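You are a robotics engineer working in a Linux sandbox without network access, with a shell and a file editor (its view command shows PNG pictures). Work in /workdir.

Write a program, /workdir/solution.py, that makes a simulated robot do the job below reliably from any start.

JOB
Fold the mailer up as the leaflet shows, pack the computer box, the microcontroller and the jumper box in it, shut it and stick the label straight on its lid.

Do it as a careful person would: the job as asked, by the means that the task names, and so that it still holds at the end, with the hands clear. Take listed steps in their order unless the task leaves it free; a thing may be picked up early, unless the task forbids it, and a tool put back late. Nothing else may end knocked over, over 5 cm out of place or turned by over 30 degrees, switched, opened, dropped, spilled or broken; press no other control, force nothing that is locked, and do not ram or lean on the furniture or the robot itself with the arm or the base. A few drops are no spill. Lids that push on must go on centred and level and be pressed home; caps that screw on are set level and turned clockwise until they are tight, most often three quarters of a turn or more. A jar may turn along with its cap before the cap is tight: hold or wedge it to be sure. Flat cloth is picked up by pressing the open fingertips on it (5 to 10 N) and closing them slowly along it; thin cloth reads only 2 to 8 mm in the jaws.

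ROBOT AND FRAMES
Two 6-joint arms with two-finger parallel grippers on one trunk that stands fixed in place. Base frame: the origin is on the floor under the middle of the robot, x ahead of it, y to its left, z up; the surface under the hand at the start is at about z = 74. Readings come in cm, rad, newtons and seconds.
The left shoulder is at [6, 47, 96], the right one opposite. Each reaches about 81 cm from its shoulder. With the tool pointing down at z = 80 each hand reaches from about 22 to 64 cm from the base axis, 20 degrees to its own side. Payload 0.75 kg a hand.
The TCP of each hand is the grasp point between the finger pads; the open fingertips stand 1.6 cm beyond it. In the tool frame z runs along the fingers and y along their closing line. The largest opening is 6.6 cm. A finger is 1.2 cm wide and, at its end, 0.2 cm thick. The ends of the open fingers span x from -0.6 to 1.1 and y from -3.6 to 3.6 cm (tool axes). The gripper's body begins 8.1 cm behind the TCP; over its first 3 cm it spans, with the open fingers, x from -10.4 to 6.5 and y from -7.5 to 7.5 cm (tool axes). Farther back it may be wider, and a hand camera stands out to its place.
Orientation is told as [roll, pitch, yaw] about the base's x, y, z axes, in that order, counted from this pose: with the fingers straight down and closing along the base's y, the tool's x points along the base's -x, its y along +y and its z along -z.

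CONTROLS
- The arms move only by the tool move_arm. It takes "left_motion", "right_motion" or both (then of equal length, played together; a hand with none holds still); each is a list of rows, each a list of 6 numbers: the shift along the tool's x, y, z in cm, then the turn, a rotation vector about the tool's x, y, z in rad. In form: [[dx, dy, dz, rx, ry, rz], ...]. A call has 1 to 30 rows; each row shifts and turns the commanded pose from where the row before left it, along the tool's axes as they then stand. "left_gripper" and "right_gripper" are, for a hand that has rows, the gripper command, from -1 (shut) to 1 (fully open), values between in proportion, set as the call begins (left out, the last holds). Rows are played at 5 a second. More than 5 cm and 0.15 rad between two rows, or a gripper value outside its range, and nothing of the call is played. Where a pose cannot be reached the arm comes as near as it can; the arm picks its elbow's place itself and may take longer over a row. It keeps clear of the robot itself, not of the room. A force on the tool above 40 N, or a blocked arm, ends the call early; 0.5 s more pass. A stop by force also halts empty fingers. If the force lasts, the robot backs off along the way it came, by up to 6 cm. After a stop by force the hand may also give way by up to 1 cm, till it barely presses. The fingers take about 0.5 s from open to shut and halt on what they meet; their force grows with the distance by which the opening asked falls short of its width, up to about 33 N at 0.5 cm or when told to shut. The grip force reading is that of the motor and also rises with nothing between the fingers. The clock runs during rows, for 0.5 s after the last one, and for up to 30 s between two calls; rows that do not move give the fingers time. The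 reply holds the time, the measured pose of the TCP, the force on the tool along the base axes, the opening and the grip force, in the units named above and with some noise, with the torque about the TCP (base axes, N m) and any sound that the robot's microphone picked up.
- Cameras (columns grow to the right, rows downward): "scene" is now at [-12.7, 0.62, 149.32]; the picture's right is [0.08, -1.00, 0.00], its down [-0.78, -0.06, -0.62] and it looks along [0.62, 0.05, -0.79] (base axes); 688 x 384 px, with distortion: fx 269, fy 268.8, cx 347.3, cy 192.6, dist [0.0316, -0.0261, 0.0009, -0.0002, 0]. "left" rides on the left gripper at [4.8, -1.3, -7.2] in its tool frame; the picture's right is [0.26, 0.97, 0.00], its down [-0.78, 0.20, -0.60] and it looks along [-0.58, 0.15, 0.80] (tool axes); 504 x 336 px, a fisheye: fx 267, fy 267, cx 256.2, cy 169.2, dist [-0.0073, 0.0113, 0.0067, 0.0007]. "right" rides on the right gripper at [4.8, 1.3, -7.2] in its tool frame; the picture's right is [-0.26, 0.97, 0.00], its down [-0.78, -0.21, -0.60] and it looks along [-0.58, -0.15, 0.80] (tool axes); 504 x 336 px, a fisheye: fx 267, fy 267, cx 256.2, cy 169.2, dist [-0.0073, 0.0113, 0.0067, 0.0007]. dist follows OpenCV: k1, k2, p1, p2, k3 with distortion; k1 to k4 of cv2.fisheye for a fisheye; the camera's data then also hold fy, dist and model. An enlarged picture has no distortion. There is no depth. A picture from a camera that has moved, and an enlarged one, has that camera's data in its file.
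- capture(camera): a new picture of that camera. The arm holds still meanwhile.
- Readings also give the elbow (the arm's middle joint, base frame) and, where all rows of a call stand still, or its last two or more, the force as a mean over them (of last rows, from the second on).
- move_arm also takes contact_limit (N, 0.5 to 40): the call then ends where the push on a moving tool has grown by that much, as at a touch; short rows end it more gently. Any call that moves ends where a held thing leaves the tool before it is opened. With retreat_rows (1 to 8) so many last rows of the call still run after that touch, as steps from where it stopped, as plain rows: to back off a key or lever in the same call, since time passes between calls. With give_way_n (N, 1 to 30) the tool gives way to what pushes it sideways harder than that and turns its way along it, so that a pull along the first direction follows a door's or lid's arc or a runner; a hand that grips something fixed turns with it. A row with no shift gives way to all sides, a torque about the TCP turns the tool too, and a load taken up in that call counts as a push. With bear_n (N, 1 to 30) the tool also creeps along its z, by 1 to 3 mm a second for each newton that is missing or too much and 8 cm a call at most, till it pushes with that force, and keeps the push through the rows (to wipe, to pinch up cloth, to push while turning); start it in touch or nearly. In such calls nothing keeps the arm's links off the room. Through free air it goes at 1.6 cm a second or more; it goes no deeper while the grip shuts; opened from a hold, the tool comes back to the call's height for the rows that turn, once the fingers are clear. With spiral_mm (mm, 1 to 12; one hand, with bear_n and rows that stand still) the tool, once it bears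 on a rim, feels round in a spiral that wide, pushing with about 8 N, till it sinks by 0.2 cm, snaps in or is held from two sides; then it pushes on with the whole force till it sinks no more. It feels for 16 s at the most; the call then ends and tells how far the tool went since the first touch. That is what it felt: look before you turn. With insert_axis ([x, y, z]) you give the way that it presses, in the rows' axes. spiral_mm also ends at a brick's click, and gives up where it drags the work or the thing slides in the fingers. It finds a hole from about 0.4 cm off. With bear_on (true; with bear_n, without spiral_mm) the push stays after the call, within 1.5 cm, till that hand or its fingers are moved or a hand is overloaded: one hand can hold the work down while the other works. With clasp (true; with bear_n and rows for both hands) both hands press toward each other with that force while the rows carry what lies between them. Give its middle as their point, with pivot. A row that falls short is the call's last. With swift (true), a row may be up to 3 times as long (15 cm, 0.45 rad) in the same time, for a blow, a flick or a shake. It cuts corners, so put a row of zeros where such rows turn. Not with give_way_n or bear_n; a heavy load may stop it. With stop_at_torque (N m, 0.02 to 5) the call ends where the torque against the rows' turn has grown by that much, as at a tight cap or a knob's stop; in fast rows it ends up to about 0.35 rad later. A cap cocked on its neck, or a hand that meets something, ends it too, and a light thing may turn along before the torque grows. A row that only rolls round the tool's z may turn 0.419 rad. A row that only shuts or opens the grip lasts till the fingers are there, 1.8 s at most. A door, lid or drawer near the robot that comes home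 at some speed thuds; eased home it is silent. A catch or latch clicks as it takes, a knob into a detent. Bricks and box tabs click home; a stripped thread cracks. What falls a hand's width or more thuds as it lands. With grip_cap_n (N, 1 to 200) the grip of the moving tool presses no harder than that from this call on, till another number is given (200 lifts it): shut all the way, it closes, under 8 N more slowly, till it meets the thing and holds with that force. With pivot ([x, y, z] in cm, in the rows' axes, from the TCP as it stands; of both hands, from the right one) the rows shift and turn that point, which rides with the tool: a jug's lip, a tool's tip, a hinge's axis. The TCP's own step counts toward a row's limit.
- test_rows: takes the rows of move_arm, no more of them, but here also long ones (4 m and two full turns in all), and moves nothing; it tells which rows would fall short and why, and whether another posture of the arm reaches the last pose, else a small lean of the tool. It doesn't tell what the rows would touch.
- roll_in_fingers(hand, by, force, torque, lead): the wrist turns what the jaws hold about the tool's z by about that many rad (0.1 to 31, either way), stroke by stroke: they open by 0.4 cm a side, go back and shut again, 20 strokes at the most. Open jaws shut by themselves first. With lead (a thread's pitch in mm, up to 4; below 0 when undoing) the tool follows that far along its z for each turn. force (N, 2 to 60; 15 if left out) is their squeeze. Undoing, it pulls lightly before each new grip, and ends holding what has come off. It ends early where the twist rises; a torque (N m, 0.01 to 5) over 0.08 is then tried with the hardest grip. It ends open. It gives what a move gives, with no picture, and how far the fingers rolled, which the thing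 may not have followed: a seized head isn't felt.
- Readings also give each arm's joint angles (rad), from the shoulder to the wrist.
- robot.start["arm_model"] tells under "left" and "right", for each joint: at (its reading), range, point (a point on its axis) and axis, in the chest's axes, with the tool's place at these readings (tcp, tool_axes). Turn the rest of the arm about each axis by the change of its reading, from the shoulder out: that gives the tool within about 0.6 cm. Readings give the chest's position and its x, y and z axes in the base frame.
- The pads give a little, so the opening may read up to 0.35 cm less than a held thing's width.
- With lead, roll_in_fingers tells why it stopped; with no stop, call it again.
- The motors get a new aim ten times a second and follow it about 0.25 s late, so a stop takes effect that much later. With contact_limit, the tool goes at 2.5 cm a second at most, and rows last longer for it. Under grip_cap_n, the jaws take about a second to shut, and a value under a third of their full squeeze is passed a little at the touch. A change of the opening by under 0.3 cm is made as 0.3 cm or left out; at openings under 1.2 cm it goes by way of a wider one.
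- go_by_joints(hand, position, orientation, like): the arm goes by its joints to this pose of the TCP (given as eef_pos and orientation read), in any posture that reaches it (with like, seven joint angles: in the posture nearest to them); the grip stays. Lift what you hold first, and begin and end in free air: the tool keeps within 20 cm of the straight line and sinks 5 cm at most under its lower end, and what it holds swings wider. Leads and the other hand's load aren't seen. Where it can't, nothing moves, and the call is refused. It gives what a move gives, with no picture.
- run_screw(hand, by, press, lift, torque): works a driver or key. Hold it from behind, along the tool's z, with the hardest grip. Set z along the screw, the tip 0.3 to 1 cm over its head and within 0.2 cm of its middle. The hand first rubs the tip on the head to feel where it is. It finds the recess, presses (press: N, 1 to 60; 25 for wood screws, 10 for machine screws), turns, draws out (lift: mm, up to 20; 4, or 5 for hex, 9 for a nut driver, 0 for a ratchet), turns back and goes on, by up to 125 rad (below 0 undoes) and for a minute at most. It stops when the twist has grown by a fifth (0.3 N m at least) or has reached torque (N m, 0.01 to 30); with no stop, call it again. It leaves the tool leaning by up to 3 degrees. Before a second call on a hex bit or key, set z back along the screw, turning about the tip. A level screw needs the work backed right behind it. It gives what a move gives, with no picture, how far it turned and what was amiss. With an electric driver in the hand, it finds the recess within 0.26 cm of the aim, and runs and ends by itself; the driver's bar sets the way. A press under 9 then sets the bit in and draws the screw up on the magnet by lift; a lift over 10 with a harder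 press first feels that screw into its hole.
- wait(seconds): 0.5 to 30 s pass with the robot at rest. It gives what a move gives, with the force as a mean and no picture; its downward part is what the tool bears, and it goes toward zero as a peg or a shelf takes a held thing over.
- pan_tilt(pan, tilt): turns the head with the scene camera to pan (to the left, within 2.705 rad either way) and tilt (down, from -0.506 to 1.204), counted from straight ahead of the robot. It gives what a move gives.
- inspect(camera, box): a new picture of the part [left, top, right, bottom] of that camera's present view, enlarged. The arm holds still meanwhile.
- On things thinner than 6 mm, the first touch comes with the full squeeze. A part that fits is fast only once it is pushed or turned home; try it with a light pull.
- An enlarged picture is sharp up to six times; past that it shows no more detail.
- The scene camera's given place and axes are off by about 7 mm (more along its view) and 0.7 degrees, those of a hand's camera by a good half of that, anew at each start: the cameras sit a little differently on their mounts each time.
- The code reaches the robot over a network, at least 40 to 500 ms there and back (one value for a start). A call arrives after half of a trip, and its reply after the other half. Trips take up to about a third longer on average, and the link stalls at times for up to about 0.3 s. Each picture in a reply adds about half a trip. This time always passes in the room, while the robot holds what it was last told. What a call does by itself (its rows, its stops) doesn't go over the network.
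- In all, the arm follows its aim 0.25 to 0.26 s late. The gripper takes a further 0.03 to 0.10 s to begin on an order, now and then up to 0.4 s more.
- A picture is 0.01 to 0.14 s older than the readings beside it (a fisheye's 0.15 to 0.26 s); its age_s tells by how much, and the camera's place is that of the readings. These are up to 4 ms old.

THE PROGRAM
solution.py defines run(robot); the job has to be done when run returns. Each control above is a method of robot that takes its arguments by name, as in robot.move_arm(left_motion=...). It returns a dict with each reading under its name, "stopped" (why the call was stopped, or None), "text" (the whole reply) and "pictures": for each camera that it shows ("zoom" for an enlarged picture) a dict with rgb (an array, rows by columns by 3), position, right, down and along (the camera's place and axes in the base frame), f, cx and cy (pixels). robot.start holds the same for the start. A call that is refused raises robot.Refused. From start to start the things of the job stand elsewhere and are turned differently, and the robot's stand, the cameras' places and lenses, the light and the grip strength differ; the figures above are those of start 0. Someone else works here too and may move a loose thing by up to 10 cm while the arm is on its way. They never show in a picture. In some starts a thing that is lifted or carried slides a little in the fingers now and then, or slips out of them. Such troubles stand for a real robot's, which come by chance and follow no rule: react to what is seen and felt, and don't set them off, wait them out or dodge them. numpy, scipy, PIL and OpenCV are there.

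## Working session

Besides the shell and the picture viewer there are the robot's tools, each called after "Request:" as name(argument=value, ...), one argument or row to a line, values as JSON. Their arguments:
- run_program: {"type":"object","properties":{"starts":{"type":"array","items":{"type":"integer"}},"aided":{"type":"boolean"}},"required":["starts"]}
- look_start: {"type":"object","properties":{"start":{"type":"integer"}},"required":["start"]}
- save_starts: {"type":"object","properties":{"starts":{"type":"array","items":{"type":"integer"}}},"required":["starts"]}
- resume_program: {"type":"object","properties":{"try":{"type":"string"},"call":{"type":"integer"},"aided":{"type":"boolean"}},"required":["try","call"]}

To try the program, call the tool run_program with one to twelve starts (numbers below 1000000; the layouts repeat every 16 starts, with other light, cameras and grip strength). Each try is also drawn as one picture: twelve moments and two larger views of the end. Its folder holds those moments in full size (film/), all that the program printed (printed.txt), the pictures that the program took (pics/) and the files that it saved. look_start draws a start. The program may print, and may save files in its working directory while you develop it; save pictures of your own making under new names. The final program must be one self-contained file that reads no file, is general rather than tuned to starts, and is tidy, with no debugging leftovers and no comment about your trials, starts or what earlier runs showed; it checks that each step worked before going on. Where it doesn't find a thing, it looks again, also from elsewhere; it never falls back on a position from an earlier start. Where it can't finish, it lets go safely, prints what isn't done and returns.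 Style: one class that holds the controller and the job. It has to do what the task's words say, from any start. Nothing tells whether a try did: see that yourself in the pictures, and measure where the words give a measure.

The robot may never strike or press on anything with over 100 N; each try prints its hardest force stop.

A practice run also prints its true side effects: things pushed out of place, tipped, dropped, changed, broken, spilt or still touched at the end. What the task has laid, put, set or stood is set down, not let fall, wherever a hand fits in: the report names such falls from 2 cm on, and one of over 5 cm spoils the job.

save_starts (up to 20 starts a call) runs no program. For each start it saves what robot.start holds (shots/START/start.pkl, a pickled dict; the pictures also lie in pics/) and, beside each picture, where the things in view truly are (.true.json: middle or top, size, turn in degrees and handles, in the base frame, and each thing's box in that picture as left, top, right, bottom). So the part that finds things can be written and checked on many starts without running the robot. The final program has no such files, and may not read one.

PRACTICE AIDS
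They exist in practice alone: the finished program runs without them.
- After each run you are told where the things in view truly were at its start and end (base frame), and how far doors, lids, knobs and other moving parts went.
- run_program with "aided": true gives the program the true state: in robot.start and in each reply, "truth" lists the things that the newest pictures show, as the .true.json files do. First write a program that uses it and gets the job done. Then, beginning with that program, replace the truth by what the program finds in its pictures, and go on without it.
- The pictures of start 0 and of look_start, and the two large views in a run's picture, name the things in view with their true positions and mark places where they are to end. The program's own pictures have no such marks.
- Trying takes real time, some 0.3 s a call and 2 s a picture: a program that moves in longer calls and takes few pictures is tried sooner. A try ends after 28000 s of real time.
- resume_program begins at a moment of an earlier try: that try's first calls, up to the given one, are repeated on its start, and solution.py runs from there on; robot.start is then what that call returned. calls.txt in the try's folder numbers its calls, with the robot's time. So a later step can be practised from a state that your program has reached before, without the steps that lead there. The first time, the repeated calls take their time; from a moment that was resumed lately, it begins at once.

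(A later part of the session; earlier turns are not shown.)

```bash
cd /workdir && ls && wc -l src/*.py && cat lg.sh && cat exp.py && cat dev.py
```

```text
an1.py
an2.py
an3.py
an4.py
an5.py
an6.py
an7.py
an8.py
an9.py
build.py
chk.py
dev.py
dev_old.py
e1.py
ed.py
exp.py
fake.py
lg.sh
lib0.py
load.py
log.txt
lr.sh
mont.py
off1.py
pics
pp.py
runs
seen.py
shots
solution.py
src
src_077
src_078
start0
t1.py
t10.py
t11.py
t12.py
t13.py
t14.py
t15.py
t16.py
t17.py
t18.py
t19.py
t2.py
t20.py
t21.py
t22.py
t23.py
t24.py
t25.py
t26.py
t27.py
t28.py
t29.py
t3.py
t30.py
t31.py
t32.py
t33.py
t34.py
t35.py
t36.py
t37.py
t38.py
t4.py
t5.py
t6.py
t7.py
t8.py
t9.py
tmp
top.py
vis0.py
  183 src/a_head.py
  234 src/b_arm.py
  146 src/b_room.py
  222 src/c_see.py
  168 src/d_survey.py
  119 src/e_place.py
  213 src/f_fold.py
   66 src/g_pack.py
  103 src/h_shut.py
   72 src/i_label.py
  169 src/j_job.py
    4 src/z_run.py
 1699 total
#!/bin/bash
# lg.sh run start [from-pattern]: compact log
f=/workdir/runs/$1_start$2/log.txt
sed -n "/${3:-mark}/,\$p" $f | sed -E 's/ cpu=[0-9]+//; s/ +/ /g; s/\[ /[/g; s/left hand out of reach, approached as far as the arm can/L OOR/; s/right hand out of reach, approached as far as the arm can/R OOR/' | cut -c1-${4:-200}
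@guarded
def run(c):
    c.watch=('roll_side','shut_lid','prise')
    c.go(calls=760,tries=2)

import pickle, json, builtins, sys, traceback, time
np.set_printoptions(precision=2, suppress=True, linewidth=200)
_LOG=open('log.txt','a')
TELL=('draw_ear','fold_ear','raise_side','right_wall','roll_side','fold_wing','crease_tuck','shut_lid')
def print(*a,end='\n'):
    _LOG.write(' '.join(str(x) for x in a)+end); _LOG.flush()
class Dev(MailerJob):
    watch=()
    def __init__(s,robot,state=None):
        s.n=0; s.T={}; s.x={}
        if state is None: super().__init__(robot)
        else:
            s.angles={}; s.things={}; s.clicks=0; s.packed=set()
            s.__dict__.update(state); s.robot=robot; s.reading={**state['reading'],**robot.start}
        s.take(s.reading)
    def take(s,o):
        t=o.get('truth')
        if t:
            for a in (t['things'] if isinstance(t,dict) else t): s.T[a['name']]=dict(a,n=s.n)
    def call(s,control,**k):
        if s.n>=s.x.get('limit',9999): s.mark('limit'); raise KeyboardInterrupt
        o=super().call(control,**k); s.n+=1; s.take(o)
        if control in('move_arm','wait'):
            odd=[l for l in o['text'].split('\n') if not l.startswith(('time_s','left_','right_','chest','head','left joints allow','right joints allow','truth','stops so far'))]
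            if odd and control=='move_arm': print('   NOTE',s.n,s.where(),[l[:170] for l in odd])
        return o
    def where(s):
        f=sys._getframe(); out=[]
        while f:
            if f.f_code.co_name not in('where','call','move','run_paths','swing','run','<module>','lean_on') and f.f_locals.get('self') is s: out.append(f'{f.f_code.co_name}:{f.f_lineno}')
            f=f.f_back
        return '<'.join(out[:2])
    def move(s,ways,*a,**k):
        r=super().move(ways,*a,**k); w=s.where()
        if w.split(':')[0] in s.watch:
            for h,x in ways.items(): s.peek(w.split('<')[0],h,(x[-1] if isinstance(x,list) else x)[3])
        return r
    def glide(s,h,*a,**k):
        r=super().glide(h,*a,**k)
        if 'roll_side' in s.watch: s.peek('roll_glide',h,TIP)
        return r
    def peek(s,w,h,by):
        s.scene_view(s.to_world(np.array((3,0,9))+np.array([(23,23,0),(-23,-23,0),(23,-23,0),(-23,23,0)])*[0.55,1,1])); tp,ta=s.true_state()
        keys=[('outer',h),('top',h),('inner',h)] if w.startswith('roll') else [('top',h),('inner',h),('ear',1,1),('ear',-1,1)] if w[:5]=='prise' else ['lid','tuck',('wing',1),('wing',-1)] if w[:4] in('shut','crea','pres') else []
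        p,R=s.pose(h); f=lambda v:' '.join(f'{x:.1f}' for x in v)
        print(f'   w[{s.n}] {w} {NAME[h][0]} tip {f(s.tip(h,by))} d {f(p-s.forward(h,s.goal[h][0])[0])} F {" ".join(f"{x:.0f}" for x in s.force(h))} w{s.width(h)} |',*[round(ta[k]) if k in ta else '?' for k in keys],'| M',tp is not None and f(tp+s.gauge-s.place))
    def mark(s,tag=''):
        d={k:v for k,v in s.__dict__.items() if k not in('robot','watch')}
        d['reading']={k:v for k,v in s.reading.items() if k not in('pictures','truth')}
        if d['scene']: d['scene']={k:(np.zeros_like(v) if k=='rgb' else v) for k,v in d['scene'].items() if k!='maps'}|{'maps':{}}
        pickle.dump(d,open(f'state_{s.n}.pkl','wb')); print(f'== mark {s.n} {tag} t={s.reading["time_s"]}')
    def show(s,tag='',hands=(1,-1),by=TIP):
        t=f'[{s.n}] {tag}'
        for h in hands:
            p,R=s.pose(h); t+=f' | {NAME[h][0]} tip{s.tip(h,by).round(1)} d{(p-s.forward(h,s.goal[h][0])[0]).round(1)} F{s.force(h).round(0)} w{s.width(h)}'
        print(t)
    def tell(s,tag=''):
        m=s.T.get('mailer')
        if m: print(f'      {tag} M',m['centre'][:2],(m['yaw']+270)%360-180,m.get('tilt') or '',{k[7:].replace('left ','L').replace('right ','R').replace(' wall',''):round(v['now']) for k,v in s.T.items() if 'now' in v and v['n']>=s.n and abs(v['now']-s.x.get(k,0))>1.4})
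        s.x.update({k:v['now'] for k,v in s.T.items() if 'now' in v and abs(v['now']-s.x.get(k,0))>1.4})
    def look(s,p=(3,0,3),r=20,tag=''):
        v=s.scene_view(s.to_world(np.array(p)+np.array([(r,r,0),(-r,-r,0),(r,-r,0),(-r,r,0)])*[0.55,1,1])); s.tell(tag); return v
    def true_place(s,tag=''):
        s.look((3,0,3),22,tag); m=s.T['mailer']; s.place=vec(*m['centre'][:2],(m['yaw']+270)%360-180)
    def true_things(s):
        for k in ITEMS+['label']:
            a=s.T[k]; s.things[k]=vec(*a['centre'][:2],a['foot_top_z'][0],a['yaw'])
        x,y,z,yaw=s.things['label']; yaw=yaw%180-90; s.things['feeder']=vec(x+6*cosd(yaw),y+6*sind(yaw),TABLE,yaw)
    # full-flow logging
    gauge=np.zeros(3)
    def true_state(s):
        ang={}
        for p in PANELS:
            if p=='base': continue
            if p=='lid': k='lid'
            elif p=='tuck': k='tuck flap'
            elif p[0]=='wall': k=('back' if p[1]==1 else 'front')+' wall'
            elif p[0]=='ear': k=NAME[p[2]]+(' back' if p[1]==1 else ' front')+' ear'
            else: k=NAME[p[1]]+' '+dict(outer='outer wall',inner='inner wall',top='wall top',wing='lid wing')[p[0]]
            a=s.T.get('mailer '+k)
            if a and a['n']>=s.n: ang[p]=a['now']
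        m=s.T.get('mailer')
        return (vec(*m['centre'][:2],(m['yaw']+270)%360-180) if m and m['n']>=s.n else None),ang
    @staticmethod
    def short(p): return p if isinstance(p,str) else p[0][:3]+''.join({1:'B',-1:'F'}[v] if (p[0] in('wall','ear') and i==0) else {1:'L',-1:'R'}[v] for i,v in enumerate(p[1:]))
    def keep(s,kind,**d):
        with open('seen.pkl','ab') as f: pickle.dump(dict(d,kind=kind,n=s.n,scene_error=s.scene_error,levels=s.card_levels,T={k:v for k,v in s.T.items() if v['n']>=s.n}),f)
    def fit_mailer(s,cam,doubtful):
        t0=time.process_time(); place,angles,share=super().fit_mailer(cam,doubtful); tp,ta=s.true_state()
        s.keep('mailer',place=s.place,angles=dict(s.angles),doubtful=doubtful,tp=tp,ta=ta)
        bad={s.short(p):(round(angles.get(p,0)),round(v)) for p,v in ta.items() if p in doubtful or abs(v-angles.get(p,0))>7}
        err=None if tp is None else (place-tp).round(1)
        print(f'  [{s.n}] locate {place.round(1)} err {err} share {share:.2f}',' '.join(f'{k}:{a}/{b}' for k,(a,b) in bad.items()))
        if tp is not None:
            if (np.abs(err-s.gauge)>(0.6,0.6,2.5)).any() or share<0.55: print('     BAD place')
            for p in doubtful:
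                if p in ta and abs(ta[p]-angles[p])>15: print('     BAD angle',s.short(p))
        return place,angles,share
    def fit_thing(s,cam,name,pose,*a):
        r=super().fit_thing(cam,name,pose,*a); t=s.T.get(name); t=t if t and t['n']>=s.n else None
        s.keep('thing',name=name,pose=pose,cam={k:v for k,v in cam.items() if k not in('rgb','maps')})
        err=None if r is None or not t else vec(*(r[:2]-t['centre'][:2]),(r[3]-t['yaw']+90)%180-90).round(1)
        print(f'  [{s.n}] {name} {"hand" if cam["fisheye"] else "scene"} {None if r is None else r[[0,1,3]].round(1)} err {err}')
        if t and (r is None or (np.abs(err-s.gauge)>(0.7,0.7,5)).any()): print('     BAD thing',t['centre'],t['yaw'],t['tilt'])
        return r
    def is_packed(s,name):
        r=super().is_packed(name); t=s.T.get(name); s.keep('packed',name=name,place=s.place)
        print(f'  [{s.n}] packed {name} {r}',t and t['n']>=s.n and (s.to_mailer(t['centre']).round(1),round(t['yaw']-s.place[2]),t['tilt'])); return r
    def see_lid(s):
        s.keep('lid0',place=s.place,angles=dict(s.angles)); super().see_lid(); tp,ta=s.true_state(); print(f'  [{s.n}] see_lid',s.angles['lid'],'true',ta.get('lid'),ta.get('tuck'))
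    def see_held_label(s):
        s.keep('held0',pose=s.pose(RIGHT)); r=super().see_held_label(); t=s.T.get('label'); s.keep('held',pose=s.pose(RIGHT))
        print(f'  [{s.n}] held label {r}',s.label_grip.round(2),t and (s.to_mailer(t['centre']).round(2),round(t['yaw']+90-s.place[2],1),t['tilt'],t['n'])); return r
    def solve_calibration(s,*a):
        r=super().solve_calibration(*a); m=s.T.get('mailer'); s.gauge=s.place-vec(*m['centre'][:2],(m['yaw']+270)%360-180) if m else np.zeros(3); print(f'  [{s.n}] calibration {r:.2f}',s.place.round(1),m and (m['centre'][:2],(m['yaw']+270)%360-180)); return r
    def choose_work_place(s):
        super().choose_work_place(); print('  strip',vec(*s.strip),'work',s.work_place.round(1))
    def clear_hands(s):
        e=sys.exc_info()[1]
        if e: print('     at',' < '.join(f'{f.name}:{f.lineno}' for f in traceback.extract_tb(e.__traceback__)[::-1][:4]))
        if s.T: s.look(tag='setback')
        super().clear_hands()
    def persist(s,step,*a,**k):
        s.mark(f'{step.__name__} {a} cpu={time.process_time():.0f}'); return super().persist(step,*a,tries=s.x.get('tries',3))
    def steps(s): return super().steps()[s.x.get('first',0):s.x.get('last',99)]
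    def go(s,first=0,last=99,calls=9999,tries=3):
        s.x.update(first=first,last=last,limit=s.n+calls,tries=tries)
        try: s.run(); s.mark('end')
        except KeyboardInterrupt: pass
for _n in('slide_mailer','tow_mailer','lift_ear','raise_wall','draw_ear','fold_ear','raise_side','right_wall','roll_side','seat_side','carry','fold_wing','crease_tuck','shut_lid','peel_label','lay_label'):
    def _f(s,*a,_n=_n,**k):
        n=s.n; r=getattr(MailerJob,_n)(s,*a,**k); print(f'  [{n}-{s.n}] {_n}',*[np.round(x,1) if not isinstance(x,str) else x for x in a],'' if r is None else f'-> {r*1:.2f}',end='')
        if _n in TELL: s.look((3,0,6),23)
        else: print()
        return r
    setattr(Dev,_n,_f)
def guarded(f):
    def run(robot):
        try: f(start(robot))
        except Exception: print(traceback.format_exc()[-900:])
    return run
```

```bash
cd /workdir && cat src/a_head.py src/b_arm.py
```

```text
"""Fold a mailer, pack three boxes in it, shut it and label it.

Lengths are in cm, angles in degrees unless they are joint angles. The mailer's frame has its origin on the table under
the middle of the base, x toward the lid and y to the left. A hand is named by its side: +1 is left, -1 is right.
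"""
import itertools
import re

import cv2
import numpy as np
from scipy.ndimage import map_coordinates
from scipy.optimize import least_squares
from scipy.spatial.transform import Rotation

LEFT, RIGHT = 1, -1
BACK, FRONT = 1, -1
NAME = {LEFT: 'left', RIGHT: 'right'}
TABLE = 74.0
JOINTS = [0, 1, 3, 4, 5, 6]
DOWN = np.diag([-1.0, 1.0, -1.0])
TIP = np.array([0.25, 0.0, 1.6])
UP = np.array([0.0, 0.0, 1.0])
STIFFNESS = np.array([80.0, 190, 260, 130, 100, 50])
HAND_PARTS = [((-3.2, -7.6, -10), (2, 7.6, -7.7)), ((2, -2.7, -9.6), (6.4, 2.7, -7.3)),
              ((-10.4, -2.6, -14), (-4, 2.6, -10)), ((-4, -2.6, -22), (2.5, 2.6, -10))]
DECK = (-50, -60, 77.2), (17.8, 60, 83.2)
HAND_ROOM = [(-10, 12.3, 8, 17.8), (-8, 8.5, 8, 25), (-7.5, 7.5, -25.3, -8), (-9.5, 10, -17, -8)]
MAT_LOAD = [(0, 1.2), (3.5, 3.2), (10.3, 7.2)]
TINTS = {'card': ((1, 0, -1), 0.13), 'computer box': ((-1, 0, 1), 0.09), 'microcontroller': ((0.7, -1.4, 0.7), 0.09),
         'jumper box': ((-0.35, 1.35, -1), 0.135), 'mat': ((-0.7, 1.4, -0.7), 0.08)}
GRID = np.stack(np.meshgrid(np.arange(-10, 85, 0.5), np.arange(-70, 70, 0.5), indexing='ij'), -1)
SIZES = {'computer box': (8.8, 5.7, 1.7), 'jumper box': (7.6, 4.0, 1.6), 'microcontroller': (6.2, 3.0, 1.6),
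         'feeder': (12.0, 11.8, 7.5), 'label': (8.8, 4.4, 0.0)}
SLOTS = {'computer box': (0.4, 2.2, 0.3, 6), 'microcontroller': (0.4, -3.6, 0.3, -6), 'jumper box': (0.4, 1.8, 2.0, 0)}
ITEMS = list(SLOTS)
GRIP_HEIGHT = 0.6
LABEL_GRIP, LABEL_PLACE = (-1.3, -3.4, 15), (0.0, -2.05)

CARD = 0.3
RIM = 6.6
OVER_RIM = (-2.5, 0, 9.5)
HALF_OUTLINE = [(-11.97, 1.6), (-11.97, 8.5), (-11.65, 8.5), (-11.65, 11.4), (-10.3, 13.65), (-5.85, 13.65), (-5.6, 13.7),
                (-5.6, 15.8), (-5.35, 15.8), (-5.2, 21.95), (-3.9, 21.95), (-3.9, 22.2), (-2.1, 22.2), (-2.1, 21.95),
                (2.1, 21.95), (2.1, 22.2), (3.9, 22.2), (3.9, 21.95), (5.2, 21.95), (5.35, 15.8), (5.6, 15.8), (5.6, 13.7),
                (5.85, 13.65), (10.3, 13.65), (11.65, 11.4), (11.65, 8.5), (11.97, 8.5), (12.2, 7.64), (12.8, 9.7),
                (14.6, 11.7), (17.0, 13.0), (20.2, 13.0), (22.8, 7.64), (23.0, 7.2), (27.5, 7.2), (28.6, 6.0), (28.6, 0.0)]
OUTLINE = np.array(HALF_OUTLINE + [(x, -y) for x, y in HALF_OUTLINE[::-1]])
FLUTED = {('wall', FRONT): [(-11.97, -8.3), (-11.97, 8.3)],
          **{('ear', FRONT, h): [(-11.65, 8.7 * h), (-11.65, 11.4 * h), (-10.3, 13.65 * h)] for h in NAME}}


def panel_tree():
    """For each panel of the blank: its parent, a point on its crease, the axis it folds about and its corners when flat."""
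    def span(x0, x1, y0, y1):
        return [(x0, y0), (x1, y0), (x1, y1), (x0, y1)]

    tree = {'base': (None, (0, 0), (0, 0), span(-5.67, 5.67, -8.83, 8.83))}
    for end in (BACK, FRONT):
        tree['wall', end] = 'base', (5.67 * end, 0), (0, -end), span(5.67 * end, 11.97 * end, -8.5, 8.5)
    tree['lid'] = ('wall', BACK), (11.97, 0), (0, -1), span(11.97, 23.0, -7.64, 7.64)
    tree['tuck'] = 'lid', (23.0, 0), (0, -1), [(23.0, -7.2), (27.5, -7.2), (28.6, -6.0), (28.6, 6.0), (27.5, 7.2), (23.0, 7.2)]
    for h in NAME:
        for end in (BACK, FRONT):
            ear = [(5.85, 8.5), (11.65, 8.5), (11.65, 11.4), (10.3, 13.65), (5.85, 13.65)]
            tree['ear', end, h] = ('wall', end), (0, 8.5 * h), (h, 0), [(x * end, y * h) for x, y in ear]
        tree['outer', h] = 'base', (0, 8.83 * h), (h, 0), span(-5.6, 5.6, 8.83 * h, 15.13 * h)
        tree['top', h] = ('outer', h), (0, 15.13 * h), (h, 0), span(-5.6, 5.6, 15.13 * h, 15.83 * h)
        tree['inner', h] = ('top', h), (0, 15.83 * h), (h, 0), span(-5.3, 5.3, 15.83 * h, 21.95 * h)
        wing = [(12.2, 7.64), (22.8, 7.64), (20.2, 13.0), (17.0, 13.0), (14.6, 11.7), (12.8, 9.7)]
        tree['wing', h] = 'lid', (0, 7.64 * h), (h, 0), [(x, y * h) for x, y in wing]
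    return tree


PANELS = panel_tree()


def vec(*values):
    return np.array(values, float)


def unit(v):
    return np.asarray(v, float) / np.linalg.norm(v)


def rot(v):
    return cv2.Rodrigues(np.asarray(v, float))[0]


def rotvec(R):
    return cv2.Rodrigues(np.asarray(R, float))[0].ravel() if np.trace(R) > -0.9 else Rotation.from_matrix(R).as_rotvec()


def about(axis, degrees):
    return rot(np.eye(3)['xyz'.index(axis)] * np.radians(degrees))


def sind(degrees):
    return np.sin(np.radians(degrees))


def cosd(degrees):
    return np.cos(np.radians(degrees))


def lean(azimuth, tilt, roll=0):
    """Tool axes with the fingers leaning toward an azimuth. At roll 0 they close level, the camera on the lower side."""
    return about('z', azimuth) @ about('y', -tilt) @ DOWN @ about('z', roll)


def folded(panel, points, angles):
    """Where points of a panel, given as on the flat blank with their height over it, lie when the creases have these angles."""
    points = np.array(points, float)
    while panel != 'base':
        parent, hinge, axis, _ = PANELS[panel]
        hinge = vec(*hinge, CARD / 2)
        points = (points - hinge) @ rot(vec(*axis, 0) * np.radians(angles.get(panel, 0))).T + hinge
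        panel = parent
    return points


def slabs(angles):
    """The corners of every panel, under and upper face, in the mailer's frame."""
    return [folded(panel, [(x, y, z) for x, y in PANELS[panel][3] for z in (0, CARD)], angles) for panel in PANELS]


def corners(name, pose):
    """The corners of a thing whose underside's middle lies at a pose (x, y, z, yaw), those of its underside first."""
    box = np.array([(x, y, z) for z in (0, 2) for x, y in ((1, 1), (-1, 1), (-1, -1), (1, -1))]) * SIZES[name] / 2
    return box @ about('z', pose[3]).T + pose[:3]


def project(cam, points):
    X = (np.atleast_2d(points) - cam['position']) @ cam['axes']
    if cam['fisheye']:
        r = np.hypot(X[:, 0], X[:, 1]) + 1e-9
        t = np.arctan2(r, X[:, 2])
        xy = X[:, :2] * (t * np.polyval([*cam['dist'][::-1], 1], t * t) / r)[:, None]
    else:
        k1, k2, p1, p2, k3 = cam['dist']
        x, y = (X[:, :2] / np.maximum(X[:, 2:], 1e-3)).T
        r = np.minimum(x * x + y * y, 3)
        g = 1 + r * (k1 + r * (k2 + r * k3))
        xy = np.c_[x * g + 2 * p1 * x * y + p2 * (r + 2 * x * x), y * g + p1 * (r + 2 * y * y) + 2 * p2 * x * y]
    return xy * cam['focus'] + cam['centre']


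def shifted(cam, change, pivot=None):
    """The camera, turned about a pivot (itself by default) by change[3:] and shifted by change[:3]."""
    R = rot(change[3:6])
    pivot = cam['position'] if pivot is None else pivot
    return dict(cam, position=pivot + R @ (cam['position'] - pivot) + change[:3], axes=R @ cam['axes'])


def sample(image, pixels):
    return map_coordinates(image, [pixels[..., 1], pixels[..., 0]], order=1, mode='nearest')


class Setback(Exception):
    """A step that did not work out."""


class MailerJob:
    def __init__(self, robot):
        self.robot = robot
        self.reading = dict(robot.start)
        self.chain = {h: self.read_chain(h) for h in NAME}
        self.offset = {h: np.zeros(6) for h in NAME}
        self.mount = {h: np.zeros(6) for h in NAME}
        self.scene_error = np.zeros(6)
        self.play = {h: np.zeros(6) for h in NAME}
        self.command, self.goal = {}, {}
        for h in NAME:
            self.resync(h)
        self.scene = None
        self.place, self.work_place = vec(0, 0, 0), None
        self.angles = {}
        self.things = {}
        self.packed = set()
        self.table = {}
        self.strip = -99, 99, 75
        self.card_levels = None
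        self.label_grip = vec(*LABEL_GRIP)
        self.clicks = 0

    # ---- arms ----

    def call(self, control, **arguments):
        reply = getattr(self.robot, control)(**arguments)
        self.reading.update(reply)
        self.clicks += sum(line.count('click') for line in reply.get('text', '').splitlines() if line.startswith('heard'))
        return reply

    def read_chain(self, h):
        model, chest = self.reading['arm_model'][NAME[h]], vec(*self.reading['chest position'])
        u, _, w = np.linalg.svd(np.array(model['tool_axes']).T)
        return dict(at=np.array(model['at'])[JOINTS], range=np.array(model['range'])[JOINTS], tcp=model['tcp'] + chest,
                    point=np.array(model['point'])[JOINTS] + chest, axis=[unit(model['axis'][j]) for j in JOINTS], R=u @ w)

    def forward(self, h, q):
        """TCP, tool axes, joint places and joint axes at these joint angles."""
        chain, R, t, places, axes = self.chain[h], np.eye(3), np.zeros(3), np.empty((6, 3)), np.empty((6, 3))
        for j in range(6):
            places[j], axes[j] = R @ chain['point'][j] + t, R @ chain['axis'][j]
            R = R @ rot(chain['axis'][j] * (q[j] - chain['at'][j]))
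            t = places[j] - R @ chain['point'][j]
        return R @ chain['tcp'] + t, R @ chain['R'], places, axes

    def inverse(self, h, p, R, q):
        """The joint angles near q that bring the tool to a pose, or None."""
        low, high = (self.chain[h]['range'] + self.offset[h][:, None] + [0.04, -0.04]).T
        for _ in range(60):
            here, axes_here, places, axes = self.forward(h, q)
            miss = np.r_[p - here, 20 * rotvec(R @ axes_here.T)]
            if miss @ miss < 1e-4:
                break
            J = np.r_[np.cross(axes, here - places).T, 20 * axes.T]
            step = np.linalg.solve(J.T @ J + 0.3 * np.eye(6), J.T @ miss)
            q = np.clip(q + step * min(1, 0.4 / np.abs(step).max()), low, high)
        return q if miss @ miss < 0.01 else None

    def posture(self, h, p, R, bend=1):
        """Joint angles for a pose, with the wrist bent the usual way (1) or the other (-1), or None."""
        chain = self.chain[h]
        wrist = p - 20 * R[:, 2] - chain['point'][1]
        if np.linalg.norm(wrist) > 59.5:
            return None
        q = vec(np.arctan2(-h * wrist[1], wrist[0]), 0.4, 1.6, 0, 1, 0)
        for _ in range(6):
            _, _, places, axes = self.forward(h, q)
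            J = np.cross(axes[:3], places[4] - places[:3]).T
            q[:3] += np.clip(np.linalg.solve(J.T @ J + np.eye(3), J.T @ (p - 20 * R[:, 2] - places[4])), -0.5, 0.5)
        _, _, places, axes = self.forward(h, q)
        forearm = unit(places[4] - places[3])
        hinge = bend * np.cross(forearm, R[:, 2])
        q[3] = np.arctan2(np.cross(axes[4], hinge) @ axes[3], axes[4] @ hinge)
        q[4] = bend * np.arccos(np.clip(forearm @ R[:, 2], -1, 1))
        _, now, _, axes = self.forward(h, q)
        q[5] = rotvec(R @ now.T) @ axes[5]
        return self.inverse(h, p, R, q)

    def joints(self, h):
        return np.array(self.reading[NAME[h] + '_joint angles'])[JOINTS] + self.offset[h]

    def pose(self, h):
        return self.forward(h, self.joints(h))[:2]

    def force(self, h):
        return vec(*self.reading[NAME[h] + '_contact_force'])

    def width(self, h):
        return self.reading[NAME[h] + '_grip_width']

    def resync(self, h, stopped_at=None):
        """Take the measured pose as the commanded one, as the robot does at a stop; the hand may have sagged since then."""
        turn = Rotation.from_euler('xyz', self.reading[NAME[h] + '_orientation']).as_matrix()
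        sag = 0 if stopped_at is None else np.clip(self.forward(h, stopped_at)[0][2] - self.pose(h)[0][2], 0, 0.8)
        self.command[h] = vec(*self.reading[NAME[h] + '_eef_pos']) + sag * UP, turn @ DOWN
        self.goal[h] = self.joints(h), np.zeros(3)

    def anchor(self, h):
        """With the hand at rest in free air, work back from where it is to what it has been commanded."""
        self.goal[h] = self.joints(h), np.zeros(3)
        self.command[h] = self.order(h, *self.goal[h])

    def order(self, h, q, push):
        """The pose to command so that the soft joints come to rest at q while the tool pushes with a force."""
        p, _, places, axes = self.forward(h, q)
        weight = np.zeros(6)
        for mass, middle, count in ((0.8, (places[1] + places[2]) / 2, 2), (0.85, (places[2] + places[4]) / 2, 3),
                                    (0.95, (places[4] + p) / 2, 6)):
            weight[:count] += mass * 0.0981 * (np.cross(middle - places[:count], [0, 0, -1]) * axes[:count]).sum(1)
        sag = weight * vec(0, 2.45, 2.55, 2.5, 12, 0)
        friction = vec(5.5, 0, 0, 3.3, 3, 5.5) + np.abs(weight) * vec(0, 1.68, 2.25, 0, 0, 0)
        load = np.cross(axes, p - places) @ push / 100
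        return self.forward(h, q - self.offset[h] + (friction * self.play[h] - sag) / 1000 + load / STIFFNESS)[:2]

    @staticmethod
    def spot(point, R, push=(0, 0, 0), by=TIP):
        """A waypoint that brings the tool's point `by` to a point and pushes with a force."""
        return point - R @ by, R, vec(*push), by

    def way(self, point, R, push=(0, 0, 0), by=TIP):
        """The same with point, axes and push in the mailer's frame."""
        turn = about('z', self.place[2])
        return self.spot(self.to_world(point), turn @ R, turn @ vec(*push), by)

    def goal_way(self, h, shift=0):
        """A waypoint where a hand was last sent, or beside that."""
        p, R, _, _ = self.forward(h, self.goal[h][0])
        return p + shift, R, np.zeros(3), TIP

    def to_world(self, points, place=None):
        x, y, yaw = self.place if place is None else place
        return np.asarray(points, float) @ about('z', yaw).T + (x, y, TABLE)

    def to_mailer(self, points):
        return (np.asarray(points, float) - (*self.place[:2], TABLE)) @ about('z', self.place[2])

    def tip(self, h, by=TIP):
        p, R = self.pose(h)
        return self.to_mailer(p + R @ by)

    def move(self, ways, speed=12, turn=0.6, rest=0, **options):
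        """Lead the hands through their waypoints on straight lines; the hands keep step with each other."""
        ways = {h: w if isinstance(w, list) else [w] for h, w in ways.items()}
        paths = {h: [self.goal[h]] for h in ways}
        for i in range(max(map(len, ways.values()))):
            legs = {}
            for h, w in ways.items():
                (p, R, _, _), (goal, axes, push, by) = self.forward(h, paths[h][-1][0]), w[min(i, len(w) - 1)]
                legs[h] = p + R @ by, goal + axes @ by, R, rotvec(R.T @ axes), paths[h][-1][1], push, by
            count = max(max(np.linalg.norm(b - a) / speed, np.linalg.norm(swing) / turn, np.linalg.norm(g - f) / 25)
                        for a, b, _, swing, f, g, _ in legs.values())
            count = max(1, int(np.ceil(5 * count - 0.05)))
            for h, (a, b, R, swing, f, g, by) in legs.items():
                for t in np.arange(1, count + 1) / count:
                    axes = R @ rot(swing * t)
                    q = self.inverse(h, a + (b - a) * t - axes @ by, axes, paths[h][-1][0])
                    if q is None:
                        raise Setback(f'the {NAME[h]} hand cannot reach {(a + (b - a) * t).round(1)}')
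                    paths[h].append((q, f + (g - f) * t))
        return self.run_paths({h: path[1:] + path[-1:] * rest for h, path in paths.items()}, **options)

    def swing(self, targets, rest=0, **options):
        """Bring the hands through lists of joint angles in free air, every joint at an even pace."""
        paths = {h: [self.goal[h][0]] for h in targets}
        for stage in zip(*targets.values()):
            count = 1
            for h, q in zip(targets, stage):
                poses = [self.forward(h, a) for a in np.linspace(paths[h][-1], q, 9)]
                count = max(count, np.abs(q - paths[h][-1]).max() / 0.2)
                for (p, R, _, _), (p2, R2, _, _) in zip(poses, poses[1:]):
                    count = max(count, 8 * np.linalg.norm(p2 - p) / 4.2, 8 * np.linalg.norm(rotvec(R.T @ R2)) / 0.14)
            for h, q in zip(targets, stage):
                paths[h] += list(np.linspace(paths[h][-1], q, int(np.ceil(count)) + 1)[1:])
        return self.run_paths({h: [(q, np.zeros(3)) for q in path[1:] + path[-1:] * rest] for h, path in paths.items()}, **options)

    def past_straight_wrist(self, h, ways):
        """Joint angles for waypoints that may lead close by the wrist's straight position, where its roll would whip round.

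        There the wrist bends right through to the other side; the fingertip keeps to its way and the axes give a little."""
        start, plain = self.goal[h][0], [self.posture(h, p, R) for p, R, _, _ in ways]
        last = self.posture(h, *ways[-1][:2], -1)
        if all(q is not None for q in plain):
            wrist = np.array([start] + plain)[:, 3:5]
            if last is None or wrist[:, 1].min() > 0.24 and np.abs(np.diff(wrist[:, 0])).max() < 1:
                return plain
        if last is None:
            raise Setback(f'the {NAME[h]} hand cannot reach {ways[-1][0].round(1)}')
        found = []
        for (p, R, _, by), guess in zip(ways, np.linspace(start, last, len(ways) + 1)[1:]):
            def misses(q):
                here, axes, _, _ = self.forward(h, q)
                return np.r_[here + axes @ by - p - R @ by, rotvec(R.T @ axes), 0.35 * (q[3] - guess[3])]

            found.append(least_squares(misses, guess, max_nfev=12).x)
        return found

    def glide(self, h, q, push, rows=3, rest=0, **options):
        """Go to joint angles and a push at an even pace."""
        (start, before), rows = self.goal[h], max(rows, int(np.abs(q - self.goal[h][0]).max() / 0.12) + 1)
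        steps = [(start + (q - start) * t, before + (push - before) * t) for t in np.arange(1, rows + 1) / rows]
        return self.run_paths({h: steps + steps[-1:] * rest}, **options)

    def set_grip(self, h, width, cap=200, rows=5):
        """Open or shut the fingers while the hand stays as it is."""
        self.run_paths({h: [self.goal[h]] * rows}, grip={h: width}, grip_cap_n=cap)

    def lean_on(self, pushes):
        """Let hands that touch something stay where they are and push with these forces (in the mailer's frame)."""
        turn = about('z', self.place[2])
        return self.run_paths({h: [(self.joints(h), self.goal[h][1] * (1 - t) + t * turn @ push) for t in (0.35, 0.7, 1, 1)]
                               for h, push in pushes.items()})

    def run_paths(self, paths, grip=None, carrying=False, **options):
        """Play lists of (joint angles, push) as rows. Returns whether they ran to their end."""
        for first in range(0, len(next(iter(paths.values()))), 30):
            arguments = {NAME[h] + '_gripper': float(np.clip(width / 3.3 - 1, -1, 1)) for h, width in (grip or {}).items()}
            for h, path in paths.items():
                rows, (p, R) = [], self.command[h]
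                for q, push in path[first:first + 30]:
                    self.play[h] = np.clip(self.play[h] + (q - self.goal[h][0]) / 0.002, -1, 1)
                    self.goal[h] = q, push
                    target, axes = self.order(h, q, push)
                    shift, swing = R.T @ (target - p), rotvec(R.T @ axes)
                    shift *= min(1, 4.9 / (np.linalg.norm(shift) + 1e-9))
                    swing *= min(1, 0.148 / (np.linalg.norm(swing) + 1e-9))
                    rows.append([*map(float, shift), *map(float, swing)])
                    p, R = p + R @ shift, R @ rot(swing)
                arguments[NAME[h] + '_motion'], self.command[h] = rows, (p, R)
            reply = self.call('move_arm', **arguments, **options)
            if reply['stopped']:
                holds = {h: self.goal[h] for h in NAME if h not in paths}
                done = first + int((re.findall(r'row (\d+)', reply['stopped']) or [1])[0]) - 1
                for h in NAME:
                    self.resync(h, paths[h][max(0, min(done, len(paths[h])) - 1)][0] if h in paths else holds[h][0])
                if carrying or 'left the tool' not in reply['stopped']:
                    return False
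                paths = {h: path[min(done, len(path) - 1):] for h, path in paths.items()}
                count = len(next(iter(paths.values())))
                return self.run_paths({**paths, **{h: [goal] * count for h, goal in holds.items()}}, grip, **options)
            if 'out of reach' in reply['text']:
                for h in paths:
                    self.anchor(h)
                return False
        return True

    def jump(self, h, p, R, bend=1):
        """Go by the robot's own joint motion, which can flip the wrist and makes the commanded pose exactly known."""
        q = self.posture(h, p, R, bend)
        if q is None:
            raise Setback(f'the {NAME[h]} hand cannot reach {p.round(1)}')
        p, R = self.forward(h, q - self.offset[h])[:2]
        self.call('go_by_joints', hand=NAME[h], position=p.tolist(), like=np.insert(q - self.offset[h], 2, 0).tolist(),
                  orientation=Rotation.from_matrix(R @ DOWN).as_euler('xyz').tolist())
        self.resync(h)
        self.command[h] = p, R
```

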